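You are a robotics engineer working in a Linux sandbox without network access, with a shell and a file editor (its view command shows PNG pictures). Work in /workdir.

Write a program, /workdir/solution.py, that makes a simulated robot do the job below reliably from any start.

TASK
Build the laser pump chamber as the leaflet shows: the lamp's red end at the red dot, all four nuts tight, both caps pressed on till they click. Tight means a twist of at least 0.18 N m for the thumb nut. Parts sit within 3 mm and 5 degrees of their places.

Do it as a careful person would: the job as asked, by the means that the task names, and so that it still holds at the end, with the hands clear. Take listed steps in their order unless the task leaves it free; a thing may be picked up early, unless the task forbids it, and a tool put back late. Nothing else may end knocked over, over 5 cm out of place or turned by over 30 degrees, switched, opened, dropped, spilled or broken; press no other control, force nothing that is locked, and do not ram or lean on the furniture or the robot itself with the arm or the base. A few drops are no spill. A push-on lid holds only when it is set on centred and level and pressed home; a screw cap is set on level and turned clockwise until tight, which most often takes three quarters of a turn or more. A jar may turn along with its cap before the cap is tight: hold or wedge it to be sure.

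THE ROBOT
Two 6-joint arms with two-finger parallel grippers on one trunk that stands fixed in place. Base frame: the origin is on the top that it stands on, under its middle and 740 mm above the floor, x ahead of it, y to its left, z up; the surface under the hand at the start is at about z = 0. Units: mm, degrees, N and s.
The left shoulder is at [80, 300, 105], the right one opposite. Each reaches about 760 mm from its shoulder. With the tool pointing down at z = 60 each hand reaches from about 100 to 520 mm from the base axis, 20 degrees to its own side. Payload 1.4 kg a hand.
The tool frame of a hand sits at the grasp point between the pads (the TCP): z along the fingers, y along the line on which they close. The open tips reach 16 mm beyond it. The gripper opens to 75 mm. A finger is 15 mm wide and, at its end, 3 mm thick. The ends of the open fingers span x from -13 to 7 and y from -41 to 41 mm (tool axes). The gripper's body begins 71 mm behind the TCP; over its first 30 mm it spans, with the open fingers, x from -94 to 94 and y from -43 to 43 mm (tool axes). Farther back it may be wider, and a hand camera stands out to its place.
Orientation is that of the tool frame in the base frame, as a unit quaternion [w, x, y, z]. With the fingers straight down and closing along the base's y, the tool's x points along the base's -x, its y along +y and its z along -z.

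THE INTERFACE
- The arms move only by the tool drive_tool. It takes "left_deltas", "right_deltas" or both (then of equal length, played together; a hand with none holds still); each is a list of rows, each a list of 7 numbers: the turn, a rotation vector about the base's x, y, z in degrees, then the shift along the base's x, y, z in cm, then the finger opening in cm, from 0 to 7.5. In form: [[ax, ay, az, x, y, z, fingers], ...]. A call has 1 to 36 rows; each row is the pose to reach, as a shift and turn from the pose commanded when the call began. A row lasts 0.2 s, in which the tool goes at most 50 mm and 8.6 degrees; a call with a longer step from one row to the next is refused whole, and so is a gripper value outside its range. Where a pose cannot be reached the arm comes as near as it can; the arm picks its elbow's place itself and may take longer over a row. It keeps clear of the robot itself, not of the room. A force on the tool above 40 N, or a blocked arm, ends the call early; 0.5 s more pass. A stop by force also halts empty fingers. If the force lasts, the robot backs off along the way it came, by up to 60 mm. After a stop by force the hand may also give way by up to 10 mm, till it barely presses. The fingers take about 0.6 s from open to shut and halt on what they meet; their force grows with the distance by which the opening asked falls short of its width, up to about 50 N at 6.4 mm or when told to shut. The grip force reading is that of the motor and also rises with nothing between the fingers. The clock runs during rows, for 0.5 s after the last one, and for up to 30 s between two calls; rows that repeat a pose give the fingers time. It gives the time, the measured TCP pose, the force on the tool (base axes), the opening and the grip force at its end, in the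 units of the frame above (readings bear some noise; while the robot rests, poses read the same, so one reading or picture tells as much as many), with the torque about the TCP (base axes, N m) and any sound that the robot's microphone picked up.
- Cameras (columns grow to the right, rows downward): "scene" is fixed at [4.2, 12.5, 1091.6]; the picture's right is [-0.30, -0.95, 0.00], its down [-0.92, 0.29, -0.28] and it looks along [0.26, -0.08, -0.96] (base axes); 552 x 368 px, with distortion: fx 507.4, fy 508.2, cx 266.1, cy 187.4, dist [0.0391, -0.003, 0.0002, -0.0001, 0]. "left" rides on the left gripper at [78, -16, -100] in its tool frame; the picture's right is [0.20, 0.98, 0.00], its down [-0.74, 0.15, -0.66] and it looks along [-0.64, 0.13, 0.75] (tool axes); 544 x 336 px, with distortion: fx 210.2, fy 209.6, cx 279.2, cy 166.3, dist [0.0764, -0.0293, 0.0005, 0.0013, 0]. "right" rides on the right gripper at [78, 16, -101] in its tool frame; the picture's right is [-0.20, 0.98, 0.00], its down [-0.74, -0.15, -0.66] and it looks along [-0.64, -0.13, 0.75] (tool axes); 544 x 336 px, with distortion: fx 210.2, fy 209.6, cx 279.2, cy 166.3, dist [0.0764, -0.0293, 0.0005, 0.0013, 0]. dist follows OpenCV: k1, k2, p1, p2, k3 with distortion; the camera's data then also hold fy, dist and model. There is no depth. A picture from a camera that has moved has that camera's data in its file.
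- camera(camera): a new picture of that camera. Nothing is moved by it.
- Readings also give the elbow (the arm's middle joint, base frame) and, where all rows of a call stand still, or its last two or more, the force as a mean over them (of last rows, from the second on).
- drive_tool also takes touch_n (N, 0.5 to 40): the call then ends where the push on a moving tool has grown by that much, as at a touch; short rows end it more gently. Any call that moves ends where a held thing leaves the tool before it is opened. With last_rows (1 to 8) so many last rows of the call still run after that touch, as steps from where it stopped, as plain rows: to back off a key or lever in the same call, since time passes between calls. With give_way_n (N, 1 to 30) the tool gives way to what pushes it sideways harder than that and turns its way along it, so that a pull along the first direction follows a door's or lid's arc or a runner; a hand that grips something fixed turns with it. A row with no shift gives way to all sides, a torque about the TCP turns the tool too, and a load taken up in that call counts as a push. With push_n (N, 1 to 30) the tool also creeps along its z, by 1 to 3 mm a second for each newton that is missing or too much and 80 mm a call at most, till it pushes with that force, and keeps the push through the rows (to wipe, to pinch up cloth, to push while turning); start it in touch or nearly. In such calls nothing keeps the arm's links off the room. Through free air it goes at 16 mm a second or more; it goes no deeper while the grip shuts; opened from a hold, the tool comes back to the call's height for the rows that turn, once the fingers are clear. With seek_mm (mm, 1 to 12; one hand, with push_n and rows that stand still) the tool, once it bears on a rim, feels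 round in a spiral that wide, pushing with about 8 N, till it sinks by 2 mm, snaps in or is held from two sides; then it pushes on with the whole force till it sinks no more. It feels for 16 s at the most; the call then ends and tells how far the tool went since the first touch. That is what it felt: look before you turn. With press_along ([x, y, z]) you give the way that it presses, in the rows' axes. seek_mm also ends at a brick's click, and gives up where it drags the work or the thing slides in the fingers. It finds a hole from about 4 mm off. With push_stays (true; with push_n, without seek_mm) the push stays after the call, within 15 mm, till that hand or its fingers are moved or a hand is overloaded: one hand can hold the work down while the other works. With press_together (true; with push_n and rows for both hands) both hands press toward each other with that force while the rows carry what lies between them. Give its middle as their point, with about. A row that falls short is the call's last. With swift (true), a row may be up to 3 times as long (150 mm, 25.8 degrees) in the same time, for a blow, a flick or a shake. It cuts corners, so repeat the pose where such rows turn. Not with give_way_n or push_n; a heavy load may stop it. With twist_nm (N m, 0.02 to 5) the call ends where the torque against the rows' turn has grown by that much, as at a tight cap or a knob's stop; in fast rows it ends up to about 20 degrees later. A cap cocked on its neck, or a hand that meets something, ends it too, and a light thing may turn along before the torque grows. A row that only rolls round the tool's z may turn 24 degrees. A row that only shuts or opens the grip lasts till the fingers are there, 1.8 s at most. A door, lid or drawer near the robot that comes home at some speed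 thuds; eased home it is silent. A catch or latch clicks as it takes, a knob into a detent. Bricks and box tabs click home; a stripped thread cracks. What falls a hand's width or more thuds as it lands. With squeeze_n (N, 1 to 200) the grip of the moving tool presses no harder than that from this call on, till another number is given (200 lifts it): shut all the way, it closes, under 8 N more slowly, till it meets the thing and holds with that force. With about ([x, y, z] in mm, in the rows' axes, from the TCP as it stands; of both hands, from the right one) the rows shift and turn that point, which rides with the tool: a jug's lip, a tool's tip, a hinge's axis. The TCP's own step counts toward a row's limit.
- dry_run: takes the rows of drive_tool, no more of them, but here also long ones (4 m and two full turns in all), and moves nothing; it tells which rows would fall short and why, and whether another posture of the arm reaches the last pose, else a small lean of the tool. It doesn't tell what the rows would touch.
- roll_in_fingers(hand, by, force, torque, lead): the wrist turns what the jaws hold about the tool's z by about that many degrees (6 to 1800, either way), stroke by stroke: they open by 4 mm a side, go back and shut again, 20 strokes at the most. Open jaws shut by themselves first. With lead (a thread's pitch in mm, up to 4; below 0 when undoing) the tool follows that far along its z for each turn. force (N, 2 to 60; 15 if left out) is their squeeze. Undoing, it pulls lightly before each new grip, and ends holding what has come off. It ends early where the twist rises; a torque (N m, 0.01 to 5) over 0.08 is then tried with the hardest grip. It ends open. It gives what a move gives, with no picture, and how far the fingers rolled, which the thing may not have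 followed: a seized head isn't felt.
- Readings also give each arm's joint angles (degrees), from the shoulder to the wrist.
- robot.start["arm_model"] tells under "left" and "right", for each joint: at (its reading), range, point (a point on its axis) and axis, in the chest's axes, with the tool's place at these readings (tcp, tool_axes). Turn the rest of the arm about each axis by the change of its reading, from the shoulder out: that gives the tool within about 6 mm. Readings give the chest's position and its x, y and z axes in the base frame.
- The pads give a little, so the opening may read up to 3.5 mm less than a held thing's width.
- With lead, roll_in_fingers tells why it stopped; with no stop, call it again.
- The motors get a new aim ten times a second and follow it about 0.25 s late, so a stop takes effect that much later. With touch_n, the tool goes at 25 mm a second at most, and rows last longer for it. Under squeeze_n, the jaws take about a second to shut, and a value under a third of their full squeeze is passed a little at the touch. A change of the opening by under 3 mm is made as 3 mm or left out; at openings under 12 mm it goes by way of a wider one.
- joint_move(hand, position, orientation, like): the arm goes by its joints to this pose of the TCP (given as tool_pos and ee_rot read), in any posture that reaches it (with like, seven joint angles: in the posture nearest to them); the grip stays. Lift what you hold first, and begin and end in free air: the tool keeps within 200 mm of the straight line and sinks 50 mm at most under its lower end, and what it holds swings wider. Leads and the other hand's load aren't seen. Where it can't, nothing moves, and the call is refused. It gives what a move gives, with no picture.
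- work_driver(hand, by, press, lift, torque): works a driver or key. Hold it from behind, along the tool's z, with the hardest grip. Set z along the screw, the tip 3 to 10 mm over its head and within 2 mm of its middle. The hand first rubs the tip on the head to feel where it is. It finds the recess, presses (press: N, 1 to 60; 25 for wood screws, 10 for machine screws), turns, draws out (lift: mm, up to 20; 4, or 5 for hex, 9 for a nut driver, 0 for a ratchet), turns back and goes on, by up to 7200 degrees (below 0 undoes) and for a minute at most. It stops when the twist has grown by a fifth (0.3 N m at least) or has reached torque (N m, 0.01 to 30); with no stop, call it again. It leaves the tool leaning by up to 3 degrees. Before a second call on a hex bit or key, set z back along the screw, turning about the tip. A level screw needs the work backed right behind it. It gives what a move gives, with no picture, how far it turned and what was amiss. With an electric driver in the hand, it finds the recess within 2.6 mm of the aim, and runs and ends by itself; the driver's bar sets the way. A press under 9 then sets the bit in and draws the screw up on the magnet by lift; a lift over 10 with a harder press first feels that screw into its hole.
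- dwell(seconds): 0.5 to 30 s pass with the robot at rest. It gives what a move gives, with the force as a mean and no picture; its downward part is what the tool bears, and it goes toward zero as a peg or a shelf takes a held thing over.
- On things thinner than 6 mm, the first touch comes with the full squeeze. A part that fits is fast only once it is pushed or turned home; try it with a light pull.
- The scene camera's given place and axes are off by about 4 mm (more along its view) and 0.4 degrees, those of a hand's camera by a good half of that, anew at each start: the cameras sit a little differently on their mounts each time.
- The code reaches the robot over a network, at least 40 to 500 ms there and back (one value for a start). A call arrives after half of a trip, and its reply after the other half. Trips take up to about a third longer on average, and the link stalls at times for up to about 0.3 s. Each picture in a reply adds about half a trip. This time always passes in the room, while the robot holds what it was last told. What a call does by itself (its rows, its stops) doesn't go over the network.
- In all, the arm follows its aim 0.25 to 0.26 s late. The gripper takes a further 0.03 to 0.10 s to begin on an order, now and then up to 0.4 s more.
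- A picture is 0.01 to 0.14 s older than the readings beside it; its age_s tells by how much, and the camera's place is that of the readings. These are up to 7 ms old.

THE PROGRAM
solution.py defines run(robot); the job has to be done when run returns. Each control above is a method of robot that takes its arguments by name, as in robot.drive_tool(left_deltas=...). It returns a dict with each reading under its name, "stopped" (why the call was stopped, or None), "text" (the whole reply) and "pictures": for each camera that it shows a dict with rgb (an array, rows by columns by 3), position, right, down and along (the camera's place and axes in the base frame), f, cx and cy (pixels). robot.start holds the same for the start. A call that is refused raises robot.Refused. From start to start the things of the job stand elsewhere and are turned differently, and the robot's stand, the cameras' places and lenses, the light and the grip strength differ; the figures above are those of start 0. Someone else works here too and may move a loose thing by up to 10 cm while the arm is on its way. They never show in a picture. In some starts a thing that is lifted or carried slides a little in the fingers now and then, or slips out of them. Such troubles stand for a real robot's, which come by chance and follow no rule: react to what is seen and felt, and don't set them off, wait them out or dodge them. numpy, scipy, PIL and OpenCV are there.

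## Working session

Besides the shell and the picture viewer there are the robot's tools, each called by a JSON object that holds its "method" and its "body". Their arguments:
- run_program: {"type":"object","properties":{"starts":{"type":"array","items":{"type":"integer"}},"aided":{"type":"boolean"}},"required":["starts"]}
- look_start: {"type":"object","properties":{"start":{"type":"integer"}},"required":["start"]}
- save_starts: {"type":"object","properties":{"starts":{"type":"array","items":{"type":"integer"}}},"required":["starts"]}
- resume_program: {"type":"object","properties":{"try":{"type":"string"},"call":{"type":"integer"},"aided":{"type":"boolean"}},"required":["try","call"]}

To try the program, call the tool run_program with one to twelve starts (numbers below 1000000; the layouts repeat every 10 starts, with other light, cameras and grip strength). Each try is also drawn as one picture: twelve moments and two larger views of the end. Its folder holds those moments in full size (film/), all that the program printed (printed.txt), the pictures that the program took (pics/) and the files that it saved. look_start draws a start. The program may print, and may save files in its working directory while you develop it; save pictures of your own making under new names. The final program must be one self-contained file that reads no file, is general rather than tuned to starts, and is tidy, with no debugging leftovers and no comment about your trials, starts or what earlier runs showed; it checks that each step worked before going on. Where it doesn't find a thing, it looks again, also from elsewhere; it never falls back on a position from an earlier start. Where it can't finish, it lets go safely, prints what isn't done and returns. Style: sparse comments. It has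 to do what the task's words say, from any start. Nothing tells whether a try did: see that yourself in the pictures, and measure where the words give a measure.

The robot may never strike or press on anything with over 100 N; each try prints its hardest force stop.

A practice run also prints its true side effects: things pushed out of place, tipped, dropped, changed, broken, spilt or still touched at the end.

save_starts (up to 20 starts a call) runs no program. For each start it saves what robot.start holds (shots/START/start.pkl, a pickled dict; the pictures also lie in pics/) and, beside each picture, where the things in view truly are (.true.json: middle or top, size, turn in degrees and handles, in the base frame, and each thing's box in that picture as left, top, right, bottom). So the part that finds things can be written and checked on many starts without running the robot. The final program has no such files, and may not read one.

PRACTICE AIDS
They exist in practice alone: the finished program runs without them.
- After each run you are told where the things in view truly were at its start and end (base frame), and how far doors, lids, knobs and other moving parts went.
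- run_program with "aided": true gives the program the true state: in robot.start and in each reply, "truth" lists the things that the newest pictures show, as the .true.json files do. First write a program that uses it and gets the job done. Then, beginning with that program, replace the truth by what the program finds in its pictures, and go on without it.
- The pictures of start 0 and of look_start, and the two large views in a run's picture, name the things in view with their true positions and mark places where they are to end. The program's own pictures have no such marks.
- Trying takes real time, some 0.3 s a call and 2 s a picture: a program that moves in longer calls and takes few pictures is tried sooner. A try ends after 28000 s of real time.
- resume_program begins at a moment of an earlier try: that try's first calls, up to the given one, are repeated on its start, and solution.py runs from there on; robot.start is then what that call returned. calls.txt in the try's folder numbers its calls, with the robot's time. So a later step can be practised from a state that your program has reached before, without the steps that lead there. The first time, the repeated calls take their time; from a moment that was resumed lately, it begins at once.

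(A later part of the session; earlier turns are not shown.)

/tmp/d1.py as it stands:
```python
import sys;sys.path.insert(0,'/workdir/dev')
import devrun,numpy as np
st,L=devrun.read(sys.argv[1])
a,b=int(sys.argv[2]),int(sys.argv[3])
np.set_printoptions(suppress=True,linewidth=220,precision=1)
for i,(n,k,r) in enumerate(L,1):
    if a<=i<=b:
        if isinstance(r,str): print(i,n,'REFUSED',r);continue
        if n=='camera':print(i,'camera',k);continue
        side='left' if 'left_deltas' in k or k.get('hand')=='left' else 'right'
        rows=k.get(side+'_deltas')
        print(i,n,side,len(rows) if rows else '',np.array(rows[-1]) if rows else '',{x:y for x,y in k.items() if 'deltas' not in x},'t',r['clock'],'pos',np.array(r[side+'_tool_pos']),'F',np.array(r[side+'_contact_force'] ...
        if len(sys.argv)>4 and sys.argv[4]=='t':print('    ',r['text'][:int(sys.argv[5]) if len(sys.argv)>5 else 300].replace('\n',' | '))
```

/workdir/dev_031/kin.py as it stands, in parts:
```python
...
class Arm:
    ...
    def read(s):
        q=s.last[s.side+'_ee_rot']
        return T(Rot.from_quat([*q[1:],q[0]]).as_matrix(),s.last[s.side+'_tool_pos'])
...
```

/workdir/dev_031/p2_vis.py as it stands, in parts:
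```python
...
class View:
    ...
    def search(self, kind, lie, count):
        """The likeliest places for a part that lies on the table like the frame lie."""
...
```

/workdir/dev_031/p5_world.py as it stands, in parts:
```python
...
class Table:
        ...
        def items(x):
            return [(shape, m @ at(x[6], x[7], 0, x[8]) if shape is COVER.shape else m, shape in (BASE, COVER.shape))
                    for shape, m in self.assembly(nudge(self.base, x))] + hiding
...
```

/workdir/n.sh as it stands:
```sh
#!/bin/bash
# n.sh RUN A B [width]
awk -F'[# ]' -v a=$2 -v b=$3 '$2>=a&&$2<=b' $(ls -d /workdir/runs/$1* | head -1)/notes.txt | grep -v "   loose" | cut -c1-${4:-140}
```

```bash
cd /workdir && ./n.sh 031_start100 540 1430 170 | grep -v "base \|CHECK\|refit\|  rub\|  down\|stroke\|colour\|fallen " | cut -c1-150 | head -120
```

```text
#542   AGAIN Terr[3.2 -0.2 1.6]y15t0
#546 hold thumb nut 0.73 [-0.0 -0.1 0.2 0.0 -0.3 -0.0] 24.20 Terr[4.0 0.3 1.6]y14t2
#553   home [1.5 2.1 -6.8 0.8 0.1 0.2]
#553   window 26 3
#556   pulled 2.43
#611   torque 0.03 [0.0 1.4 0.8 0.9 1.6 2.7 3.3 3.4]
#616 PLACED far left thumb nut 0.73 [-0.3 -0.3 0.7 0.0 0.0 0.0] T[369.0 54.0 77.0]y-8t0
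#618 plan thumb nut 4.91 left 16 0.13 [0.0 0.0 -5.5] 30.00 -30.00 [470.0 300.0 21.5] 64.00
#626 gripped [0.4 -0.4 1.2 0.2 -0.1 0.2] [-0.4 -0.7 -1.0 0.1 0.1 -0.2] 24.20
#628 hold thumb nut 0.62 [0.4 -0.1 -0.0 0.0 -0.2 -0.0] 24.20 Terr[2.8 -1.2 -1.4]y44t179
#631   set down [0.2 -2.5 0.1 -1.9 0.2 -0.2] [0.8 0.3 2.6]
#641   lies [485.3 329.7 13.3] 179.79 Terr[8.3 0.7 -2.2]y-18t180
#643 plan thumb nut 2.36 left 16 0.21 [0.0 -0.0 -5.5] 0.00 -30.00 [440.0 330.0 21.5] 64.00
#651 gripped [1.4 0.7 0.1 -0.1 -0.1 -0.1] [-2.1 -0.1 -2.3 0.1 0.5 0.1] 24.30
#653 hold thumb nut 0.59 [-0.3 0.0 -0.2 0.0 -0.1 -0.0] 24.30 Terr[7.8 1.3 0.0]y-18t180
#656   set down [-1.5 -2.2 -0.3 -1.7 0.5 -0.3] [-0.8 -0.4 3.6]
#666   lies [456.6 362.2 14.1] 179.79 
#668 plan thumb nut 2.27 left 16 0.21 [-0.0 -0.0 -5.5] 0.00 -30.00 [440.0 330.0 21.5] 64.00
#674 gripped [0.8 0.7 -1.4 -0.1 -0.0 -0.3] [0.7 0.9 -0.2 0.2 -0.1 -0.4] 24.30
#676 hold thumb nut 0.60 [-0.2 -0.2 -0.2 0.0 -0.0 0.0] 24.30 Terr[7.0 1.4 1.7]y-39t179
#677 lagging [0.0 -0.0 -7.3 1.1 0.3 0.7] [-0.6 0.6 1.4]
#680   set down [-3.1 -0.1 -0.5 -1.1 0.9 -0.4] [-1.8 -0.5 4.1]
#690   lies [453.1 355.1 15.6] 179.71 
#692 plan thumb nut 2.19 left 16 0.29 [0.0 0.0 -5.5] -0.00 -30.00 [440.0 330.0 21.5] 64.00
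#699 gripped [-0.3 -1.2 -0.1 0.2 0.3 -0.0] [0.2 0.9 2.1 0.0 -0.2 0.2] 24.50
#701 hold thumb nut 0.59 [-0.3 -0.1 -0.3 0.0 -0.2 0.0] 24.50 Terr[6.7 1.8 2.3]y-69t179
#704   set down [-0.7 -1.8 -0.1 -1.2 0.8 -0.6] [0.0 0.2 2.1]
#714   lies [455.2 351.1 15.7] 179.94 Terr[8.2 2.1 0.2]y-106t180
#716 plan thumb nut 2.17 left 16 0.06 [0.0 0.0 -5.5] -0.00 -30.00 [440.0 330.0 21.5] 64.00
#724 gripped [-0.1 -1.8 -0.4 -0.1 0.0 -0.3] [0.1 0.5 1.3 0.1 -0.1 0.1] 24.30
#726 hold thumb nut 0.60 [0.2 -0.2 -0.1 -0.1 0.4 -0.0] 24.30 Terr[7.4 0.8 1.8]y-106t180
#729   set down [-3.1 -0.3 0.1 -1.5 1.0 0.1] [0.7 0.0 3.0]
#739   lies [455.0 350.2 14.8] 179.73 
#741 plan thumb nut 2.16 left 16 0.27 [0.0 0.0 -5.5] 0.00 -30.00 [440.0 330.0 21.5] 64.00
#747 gripped [0.2 -0.3 -2.0 -0.1 0.1 -0.3] [1.1 -0.6 0.5 -0.1 -0.1 -0.1] 24.30
#749 hold thumb nut 0.62 [0.2 -0.2 0.0 -0.0 0.4 -0.0] 24.30 Terr[7.1 1.7 2.5]y-135t179
#752   set down [-1.9 -0.8 -0.4 -1.3 1.0 -0.5] [0.2 0.8 2.8]
#762   lies [457.1 353.1 14.6] 179.77 Terr[8.1 2.1 -0.9]y-166t180
#762 PRINT Trouble with the near right thumb nut: the thumb nut does not come to lie as it should.
#764 plan thumb nut 1.48 left 16 0.23 [0.0 0.0 -5.5] 0.00 30.00 [470.0 360.0 21.5] 64.00
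#772 gripped [-0.0 -0.7 -1.0 0.0 -0.1 -0.2] [-0.5 -0.6 0.7 0.1 0.1 -0.1] 24.20
#774 hold thumb nut 0.56 [0.5 -0.2 0.1 0.0 0.2 -0.0] 24.20 Terr[6.2 0.6 1.9]y-165t180
#777   set down [-2.3 -0.2 0.9 0.8 0.5 -0.7] [-0.3 1.2 1.6]
#787   lies [486.1 339.0 14.8] 179.76 Terr[7.1 1.0 -0.7]y-133t180
#789 plan thumb nut 2.60 left 16 0.24 [0.0 0.0 -5.5] 0.00 -30.00 [470.0 300.0 21.5] 64.00
#795 gripped [-0.6 0.7 -1.3 -0.1 0.0 0.3] [-0.2 -0.0 -0.7 0.1 0.0 0.2] 24.20
#797 hold thumb nut 0.61 [-0.1 -0.1 -0.1 0.0 0.1 -0.0] 24.20 Terr[6.1 0.3 2.2]y-133t179
#800   set down [-1.7 -1.5 -0.5 -1.8 0.6 -0.1] [-0.9 0.2 1.3]
#811   lies [486.8 326.6 14.9] 179.89 Terr[7.8 1.6 -0.6]y-160t180
#813 plan thumb nut 2.38 left 16 0.11 [0.0 0.0 -5.5] 90.00 -30.00 [440.0 330.0 21.5] 64.00
#821 gripped [1.4 -0.0 0.4 0.1 -0.0 0.1] [-2.2 0.4 -0.3 -0.2 0.1 -0.0] 24.20
#823 hold thumb nut 0.61 [0.3 0.0 0.0 -0.0 -0.3 0.0] 24.20 Terr[7.6 -0.0 0.7]y-163t179
#824 lagging [-1.7 -0.4 -4.6 1.2 -0.6 -0.2] [0.0 -1.4 0.4]
#827   set down [-0.2 0.3 -0.1 -1.3 0.6 -0.2] [-0.7 1.4 2.2]
#837   lies [456.5 355.1 14.9] 179.69 Terr[8.5 2.2 -0.6]y78t180
#839 plan thumb nut 2.74 left 16 0.31 [0.0 0.0 -5.5] 0.00 -30.00 [470.0 300.0 21.5] 64.00
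#846 gripped [0.7 -0.7 -1.5 0.2 -0.0 0.1] [0.7 -0.6 1.3 -0.3 -0.0 -0.0] 24.30
#848 hold thumb nut 0.59 [0.0 0.1 -0.3 -0.0 0.3 -0.0] 24.30 Terr[7.7 1.4 1.3]y77t179
#851   set down [0.4 -1.3 0.2 -1.5 0.6 -0.2] [-0.6 0.8 1.8]
#861   lies [480.5 321.0 13.6] 179.75 Terr[7.5 1.1 -1.9]y46t180
#863 plan thumb nut 1.74 left 16 0.25 [-0.0 0.0 -5.5] 90.00 30.00 [470.0 360.0 21.5] 64.00
#869 gripped [0.4 -0.2 0.3 -0.1 -0.1 0.1] [0.9 0.0 2.5 -0.2 -0.3 -0.2] 24.30
#871 hold thumb nut 0.58 [-0.1 -0.1 -0.3 -0.0 0.2 0.0] 24.30 Terr[6.2 0.9 0.6]y46t179
#874   set down [-0.3 0.9 0.9 0.9 0.7 -0.0] [-0.3 -0.1 2.6]
#884   lies [482.2 340.4 14.3] 179.80 
#886 plan thumb nut 2.34 left 16 0.20 [0.0 -0.0 -5.5] 0.00 -30.00 [440.0 330.0 21.5] 64.00
#892 gripped [-1.3 0.6 -1.8 0.1 0.0 0.2] [0.6 0.2 2.1 0.1 -0.2 0.3] 24.30
#894 hold thumb nut 0.58 [-0.1 0.1 -0.3 -0.0 -0.0 -0.0] 24.30 Terr[7.0 1.6 1.5]y-14t179
#895 lagging [-0.0 -1.0 -5.3 0.8 0.1 0.4] [-1.2 -1.4 0.2]
#898   set down [-1.5 -0.1 -0.1 -1.2 0.8 -0.4] [-1.0 0.1 3.7]
#908   lies [453.5 350.7 15.4] 179.77 Terr[7.5 2.7 -0.1]y-42t180
#908 PRINT Trouble with the near right thumb nut: the thumb nut does not come to lie as it should.
#910 plan thumb nut 2.71 left 16 0.23 [-0.0 -0.0 -5.5] -0.00 -30.00 [470.0 300.0 21.5] 64.00
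#916 gripped [-0.6 -0.4 -0.8 0.1 -0.2 -0.2] [-0.1 -0.8 0.6 -0.0 -0.3 -0.4] 24.20
#918 hold thumb nut 0.59 [0.2 -0.2 -0.2 -0.0 -0.0 -0.0] 24.20 Terr[6.6 1.2 2.1]y-42t179
#921   set down [-0.5 -0.9 0.1 -0.7 0.7 -0.0] [0.4 0.9 2.3]
#931   lies [481.4 321.3 14.6] 179.56 
#933 plan thumb nut 3.05 left 16 0.44 [0.0 0.0 -5.5] 90.00 30.00 [440.0 360.0 21.5] 64.00
#941 gripped [-1.8 -0.3 -1.8 -0.3 0.5 -0.0] [0.3 0.6 0.5 -0.0 -0.0 0.1] 24.30
#943 hold thumb nut 0.55 [-0.1 -0.0 -0.3 -0.0 0.3 0.0] 24.30 Terr[6.8 -0.3 1.3]y-74t179
#944 EVENT None stopped in row 8 (left hand): the held thing left the tool; the commanded pose is now the  False
#944 PRINT Trouble with the near right thumb nut: the thumb nut slipped out of the fingers.
#953   lies [465.1 276.9 13.6] 179.91 Terr[7.1 1.9 -1.9]y-84t180
#955 plan thumb nut 2.74 left 16 0.09 [-0.0 -0.0 -5.5] -15.00 15.00 [470.0 210.0 21.5] 64.00
#961 gripped [-0.4 0.8 -1.2 0.1 0.1 -0.0] [0.7 0.1 0.9 0.1 -0.1 -0.0] 24.30
#963 hold thumb nut 0.59 [0.2 -0.1 -0.1 -0.0 -0.1 -0.0] 24.30 Terr[6.7 0.6 2.1]y-84t179
#966   set down [-1.7 1.0 1.7 0.9 0.3 -0.1] [1.4 0.0 2.4]
#977   lies [479.2 185.2 12.7] 179.80 
#979 plan thumb nut 4.27 left 16 0.20 [0.0 0.0 -5.5] -30.00 30.00 [440.0 360.0 21.5] 64.00
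#987 gripped [0.9 0.7 -1.8 -0.1 0.3 0.2] [-1.6 0.6 0.5 -0.0 0.1 0.0] 24.80
#989 hold thumb nut 0.64 [-0.9 -0.1 -0.7 0.0 -0.4 -0.0] 24.80 Terr[5.7 0.2 2.1]y-60t180
#992   set down [-1.4 1.3 -0.2 2.0 0.6 -0.4] [-1.0 -1.1 2.2]
#1002   lies [452.4 338.7 15.0] 179.66 Terr[7.5 2.7 -0.5]y2t180
#1004 plan thumb nut 1.61 left 16 0.34 [-0.0 0.0 -5.5] 90.00 30.00 [470.0 360.0 21.5] 64.00
#1012 gripped [-0.9 1.3 -1.1 0.1 0.1 -0.0] [0.7 -0.1 0.6 -0.0 -0.1 0.1] 24.80
#1014 hold thumb nut 0.61 [-0.2 -0.3 0.1 0.0 0.4 -0.0] 24.80 Terr[7.2 0.5 2.5]y2t180
#1015 lagging [-3.7 -2.5 -4.2 -0.3 0.1 -0.2] [0.6 0.1 -0.9]
#1018   set down [-1.9 0.7 1.1 1.2 0.9 -0.1] [-0.9 -0.8 2.0]
#1028   lies [488.0 332.5 13.7] 179.71 
#1030 plan thumb nut 2.39 left 16 0.29 [0.0 0.0 -5.5] 0.00 -30.00 [440.0 330.0 21.5] 64.00
#1038 gripped [1.2 -0.9 -0.0 -0.0 -0.1 0.2] [-1.7 -0.1 0.2 -0.1 0.1 -0.2] 24.80
#1040 hold thumb nut 0.59 [-0.4 -0.0 -0.2 -0.0 0.3 0.0] 24.80 Terr[7.2 0.8 0.8]y-60t180
#1043   set down [-1.1 -1.7 -0.3 -1.5 0.7 -0.2] [-1.1 0.1 1.4]
#1053   lies [453.7 357.8 15.0] 179.67 
#1055 plan thumb nut 2.22 left 16 0.33 [0.0 0.0 -5.5] 90.00 -30.00 [440.0 330.0 21.5] 64.00
#1063 gripped [-1.4 -0.9 -1.9 -0.2 0.4 -0.5] [0.5 0.5 1.4 0.0 -0.2 0.1] 24.60
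#1065 hold thumb nut 0.55 [-0.3 -0.0 -0.1 0.0 -0.1 0.0] 24.60 Terr[8.1 1.0 2.5]y-84t180
#1066 EVENT None stopped in row 5 (left hand): the held thing left the tool; the commanded pose is now the  False
#1066 PRINT Trouble with the near right thumb nut: the thumb nut slipped out of the fingers.
#1081   lies [508.7 347.4 14.4] 179.71 Terr[7.7 0.4 -1.1]y-85t180
#1083 plan thumb nut 2.62 left 16 0.29 [0.0 0.0 -5.5] 0.00 -30.00 [440.0 330.0 21.5] 64.00
#1091 gripped [-1.4 1.2 -3.7 -0.0 0.3 0.3] [-0.3 -0.3 1.1 -0.1 -0.0 -0.3] 24.60
#1093 hold thumb nut 0.64 [-0.5 -0.1 -0.3 0.0 0.1 0.0] 24.60 Terr[8.2 0.8 -0.4]y-84t180
#1096   set down [-0.3 -1.8 -0.3 -1.9 0.6 -0.4] [0.5 -0.7 2.4]
#1106   lies [459.4 358.5 14.6] 179.92 Terr[8.4 1.6 -0.9]y-132t180
#1108 plan thumb nut 1.44 left 16 0.08 [0.0 0.0 -5.5] 90.00 30.00 [470.0 360.0 21.5] 64.00
#1115 gripped [-1.1 0.1 -1.9 0.1 0.1 -0.2] [0.6 0.8 2.6 -0.1 -0.2 0.1] 24.50
#1117 hold thumb nut 0.58 [0.2 -0.2 0.2 -0.0 0.3 0.0] 24.50 Terr[7.6 0.1 2.5]y-132t179
#1120   set down [-1.4 0.5 0.9 1.0 0.7 -0.1] [1.2 3.8 2.7]
#1130   lies [483.6 339.6 13.3] 179.56 Terr[7.6 0.5 -2.2]y166t180
```

```bash
cd /workdir && python3 - <<'E'
import glob,re,collections,numpy as np
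R=collections.defaultdict(list);P=[]
for f in sorted(glob.glob('runs/02[5-9]*/notes.txt')+glob.glob('runs/03*/notes.txt')):
    L=open(f).read().split('\n');last={}
    for i,l in enumerate(L):
        m=re.match(r'#\d+ plan (\D+) [\d.]+ \w+ \d+ ([\d.]+) \[.*?\] \S+ \S+ \[.*?\] ([\d.]+)',l)
        if m:
            seg=[]
            for x in L[i+1:]:
                if ' plan ' in x:break
                seg.append(x)
            s='\n'.join(seg)
            if 'set down' in s:
                h=re.search(r'hold .*t(\d+)\n',s);e=re.search(r'lies \[.*?\] ([\d.]+)',s)
                if h and e:R[(m[1],round(int(h[1])/90)*90,round(float(m[3])/4)*4)].append((f[5:8],round(float(e[1])/10)*10))
        if 'on top' in l:
            v=lambda x:np.array(re.search(r'\[(.*?)\]',x)[1].split(),float)
            home=[x for x in L[i-4:i] if 'home' in x]
            P.append(np.r_[v(home[-1])[2] if home else np.nan,v(l)[2],v(L[i+1] if 'press' in L[i+1] else L[i+2])[:3]])
for k,v in sorted(R.items()):print(k,dict(collections.Counter(v)))
P=np.array(P);np.set_printoptions(suppress=True,precision=1,linewidth=200)
print(len(P));print(np.nanpercentile(np.c_[P[:,:2],np.hypot(P[:,2],P[:,3]),P[:,4]],[0,10,50,90,97,100],axis=0))
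E
```

```text
('arched reflector', 0, 12) {('029', 0): 1}
('blue cap', 90, 64) {('029', 0): 1}
('blue cap', 180, 64) {('029', 90): 1}
('clamp', 0, 0) {('030', 0): 13, ('031', 0): 1}
('clamp', 90, 64) {('029', 0): 1}
('orange cap', 90, 24) {('029', 90): 1}
('orange cap', 90, 64) {('029', 0): 1}
('saddle', 0, 16) {('029', 0): 1}
('saddle', 90, 64) {('029', 0): 4, ('029', 90): 4, ('030', 90): 4, ('030', 0): 2}
('thumb nut', 0, 0) {('029', 0): 36, ('030', 0): 25}
('thumb nut', 0, 12) {('029', 0): 10, ('030', 0): 8}
('thumb nut', 0, 16) {('029', 0): 5}
('thumb nut', 0, 24) {('029', 0): 2}
('thumb nut', 0, 28) {('029', 0): 1}
('thumb nut', 90, 64) {('030', 0): 2}
('thumb nut', 180, 64) {('030', 180): 6, ('030', 90): 2, ('031', 180): 19, ('031', 0): 1}
79
[[-4.1 -5.8  0.1 -3.2]
 [-2.8 -3.6  0.6 -0.4]
 [-1.9 -2.5  1.6  1.2]
 [-1.  -0.8  5.3  5.5]
 [-0.8 -0.2 10.5  8.8]
 [-0.7  0.5 13.3 10.8]]
```

```bash
cd /workdir && ./n.sh 031_start100 1130 1430 170 | grep -v "base \|CHECK\|refit\|  rub\|stroke\|colour\|fallen \|set down\|gripped\|lagg" | cut -c1-130 | sed -n 1,60p;  python3 dev/d1.py runs/030_start81 649 662 | cut -c1-200
```

```text
#1130   lies [483.6 339.6 13.3] 179.56 Terr[7.6 0.5 -2.2]y166t180
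#1132 plan thumb nut 1.58 left 16 0.44 [-0.0 0.0 -5.5] 90.00 30.00 [470.0 360.0 21.5] 64.00
#1142 hold thumb nut 0.54 [-0.1 -0.1 -0.1 -0.0 0.1 -0.0] 24.20 Terr[7.3 -0.4 1.8]y166t179
#1156   lies [481.7 337.4 -3.7] 0.52 Terr[7.8 1.3 -4.2]y106t180
#1157 plan thumb nut 4.76 left 16 9.53 [-2.8 0.0 19.7] -0.00 -0.84 [297.3 -52.3 89.9] 10.00
#1167 hold thumb nut 0.54 [0.8 -0.1 0.5 -0.0 0.4 0.0] 24.30 Terr[7.5 1.0 -2.0]y106t178
#1171 hold thumb nut 0.57 [-0.1 0.0 0.0 -0.0 -0.1 0.0] 24.30 Terr[2.9 1.4 -2.6]y105t180
#1173   down 9.20 [-0.3 0.5 -6.6 0.1 -0.1 -0.0]
#1174   home [0.6 0.1 -3.7 0.2 0.1 -0.0]
#1174   window 26 3
#1177   pulled 24.52
#1178   AGAIN Terr[2.2 1.3 -3.2]y-60t180
#1182 hold thumb nut 0.55 [-0.0 -0.1 0.1 0.0 -0.1 -0.0] 24.30 Terr[3.1 1.8 -2.6]y105t179
#1184   down 9.20 [0.6 0.7 -4.1 -0.2 0.2 0.1]
#1185   home [-0.2 0.9 -4.4 0.3 0.3 -0.0]
#1185   window 26 3
#1188   pulled 24.35
#1189   AGAIN Terr[2.3 1.2 -4.0]y-60t179
#1193 hold thumb nut 0.58 [-0.0 -0.0 0.2 0.1 0.5 -0.0] 24.30 Terr[3.6 1.9 -3.5]y105t180
#1195   down 9.20 [-0.6 -0.6 -4.9 0.1 -0.1 -0.1]
#1196   home [-1.7 1.9 -5.2 0.5 0.4 -0.0]
#1196   window 26 3
#1199   pulled 22.48
#1200   AGAIN Terr[2.1 2.2 -4.2]y-60t179
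#1204 hold thumb nut 0.61 [-0.1 0.0 0.1 0.1 0.2 -0.0] 24.30 Terr[3.0 1.3 -3.8]y105t179
#1206   down 9.20 [0.0 -0.2 -5.9 -0.2 -0.3 -0.1]
#1207   home [-0.6 0.9 -3.1 0.2 0.2 -0.0]
#1207   window 26 3
#1210   pulled 23.21
#1211   AGAIN Terr[3.4 1.9 -4.0]y-60t179
#1213 PRINT Trouble with the near right thumb nut: the thumb nut does not go into its seat.
#1219 plan thumb nut 5.76 left 16 4.99 [-1.4 0.0 19.4] -0.00 -0.84 [298.7 -52.3 89.6] 5.00
#1230 hold thumb nut 0.50 [0.4 0.0 0.1 -0.0 -0.4 0.0] 24.30 Terr[7.8 0.8 -2.2]y105t179
#1233 hold thumb nut 0.58 [0.0 -0.0 0.3 -0.0 0.5 0.0] 24.30 Terr[2.3 0.9 -3.8]y105t180
#1235   down 9.20 [0.5 -0.4 -5.9 -0.1 -0.3 -0.2]
#1236   home [0.3 -0.4 -1.7 -0.1 -0.0 -0.0]
#1236   window 26 2
#1239   pulled 23.69
#1240   AGAIN Terr[2.8 1.8 -3.4]y-67t179
#1245 hold thumb nut 0.56 [0.0 -0.2 0.2 0.0 0.4 -0.0] 24.30 Terr[2.1 1.0 -3.9]y105t180
#1247   down 9.20 [0.8 0.3 -5.0 -0.0 -0.1 0.0]
#1248   home [0.5 0.2 -1.0 -0.1 -0.0 -0.0]
#1248   window 26 2
#1251   pulled 23.88
#1252   AGAIN Terr[4.2 2.4 -4.0]y-67t179
#1257 hold thumb nut 0.57 [-0.1 -0.1 0.1 0.1 0.1 -0.0] 24.30 Terr[2.9 1.5 -3.6]y105t180
#1259   down 9.20 [0.1 -0.8 -3.3 -0.1 -0.1 0.0]
#1260   home [-0.1 0.7 -6.7 0.7 0.5 -0.1]
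#1260   window 26 2
#1263   pulled 23.46
#1264   AGAIN Terr[3.5 1.9 -0.6]y-67t178
#1269   wide [1.2 -0.0 0.5 0.0 -0.7 -0.0] 0.54 [-0.7 0.3 2.7 0.0 -2.3 -0.0] 0.59
#1269 hold thumb nut 0.54 [1.2 -0.0 0.5 0.0 -0.7 -0.0] 24.30 Terr[1.6 1.3 -2.6]y105t179
#1271   down 9.20 [-0.9 -0.6 -7.6 -0.1 -0.1 -0.1]
#1273   home [1.1 -1.3 0.8 -0.3 -0.4 -0.1]
#1273   window 26 2
#1276   pulled 21.65
#1277   AGAIN Terr[4.6 1.8 -3.8]y-67t180
#1280 PRINT Trouble with the near right thumb nut: the thumb nut does not go into its seat.
#1286 plan thumb nut 5.67 left 16 4.96 [-1.4 0.0 19.4] -0.00 -0.84 [298.7 -52.3 89.6] 5.00
649 drive_tool left 3 [-0.   0.   0.  -0.   0.  -0.9  0. ] {'touch_n': 12} t 1603.5 pos [365.7  68.6  51.3] F [-0.1 -0.3  0.7] M [0.03, 0.04, -0.01] gap 16.9 q   
650 drive_tool left 36 [-0.   0.  -0.  -0.   0.  -0.3  0. ] {} t 1611.4 pos [365.1  69.   43.8] F [-0.2  0.3 -0.4] M [-0.03, 0.01, -0.01] gap 16.9 q   
651 drive_tool left 36 [ 0.  -0.   0.   0.   0.  -0.5  0. ] {} t 1619.4 pos [365.2  68.6  41.1] F [ 0.6 -0.4  1.3] M [0.02, 0.03, 0.04] gap 16.9 q   
652 drive_tool left 2 [-0.1 -0.3 -0.1 -0.1 -0.1  0.1  0. ] {} t 1620.5 pos [364.4  67.3  41.1] F [ 0.5  1.6 -1.1] M [-0.04, -0.02, 0.0] gap 16.9 q   
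653 drive_tool left 2 [0.  0.  0.  0.  0.  0.  2.6] {'squeeze_n': 200} t 1621.8 pos [364.9  68.1  41. ] F [ 0.1 -0.4 -0.9] M [0.02, 0.03, 0.01] gap 25.9 q   
654 drive_tool left 3 [-0.1 -0.1  0.   0.  -0.   3.1  2.6] {} t 1623.0 pos [365.1  68.8  66.9] F [ 1.5 -1.9 -0.4] M [-0.02, -0.02, -0.02] gap 25.9 q   
655 drive_tool left 2 [-0.3 -0.5  0.1  0.1  0.   0.1  2.6] {} t 1624.1 pos [365.4  68.1  69.5] F [-0.2  0.  -0.5] M [-0.02, -0.01, -0.01] gap 25.9 q   
656 drive_tool left 2 [0. 0. 0. 0. 0. 0. 0.] {'squeeze_n': 30} t 1625.8 pos [365.9  68.6  69.6] F [ 0.2 -0.3  0.1] M [0.0, 0.03, 0.02] gap 0.0 q   
657 drive_tool left 15 [ 0.   0.   0.  -0.1  0.  -0.2  0. ] {} t 1629.4 pos [365.5  68.2  70.5] F [-0.1 -0.1 -0.3] M [0.01, 0.02, 0.01] gap 0.0 q   
658 drive_tool left 4 [ 0.5  0.6 -0.  -0.   0.1 -1.1  0. ] {} t 1630.9 pos [364.9  67.9  62.2] F [-0.5 -1.2  0.6] M [-0.01, 0.01, -0.01] gap 0.0 q   
659 drive_tool left 5 [ 1.4  1.9 -0.1 -0.5  0.4 -1.4  0. ] {} t 1632.7 pos [364.4  68.6  59.4] F [-3.7  2.6  4.5] M [-0.05, 0.02, 0.03] gap 0.0 q   
660 drive_tool left 5 [ 1.4  1.9 -0.1 -0.5  0.4 -1.3  0. ] {} t 1634.4 pos [364.5  69.   58.5] F [ 0.4 -0.7  9.6] M [0.01, 0.0, 0.0] gap 0.0 q   
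661 drive_tool left 5 [ 1.4  1.9 -0.1 -0.6  0.4 -1.3  0. ] {} t 1636.0 pos [364.6  69.6  57.4] F [-0.9 -0.6 15.8] M [0.01, -0.07, 0.03] gap 0.0 q   {'heard': 'snap'}
662 drive_tool left 7 [-4.3 -5.9  0.3  1.6 -1.2  4.1  0. ] {} t 1638.1 pos [364.9  68.   59.2] F [0.8 0.8 0.5] M [-0.01, -0.04, -0.03] gap 0.0 q   
```

```bash
cd /workdir && wc -l dev/p*.py && ls
```

```text
  419 dev/p1_geom.py
  222 dev/p2_vis.py
   96 dev/p3_kin.py
  169 dev/p4_arm.py
  263 dev/p5_world.py
  657 dev/p6_job.py
 1826 total
dev
dev_029
dev_030
dev_031
dev_bak3
dev_bak4
dev_bak5
dev_bak6
dev_bak7
dev_bak8
dev_bak9
fallback_028.py
ff
ffe.sh
geo.py
hf
mont.py
n.sh
pics
rp.sh
runs
shots
sol.sh
solution.py
start0
tf
v
```

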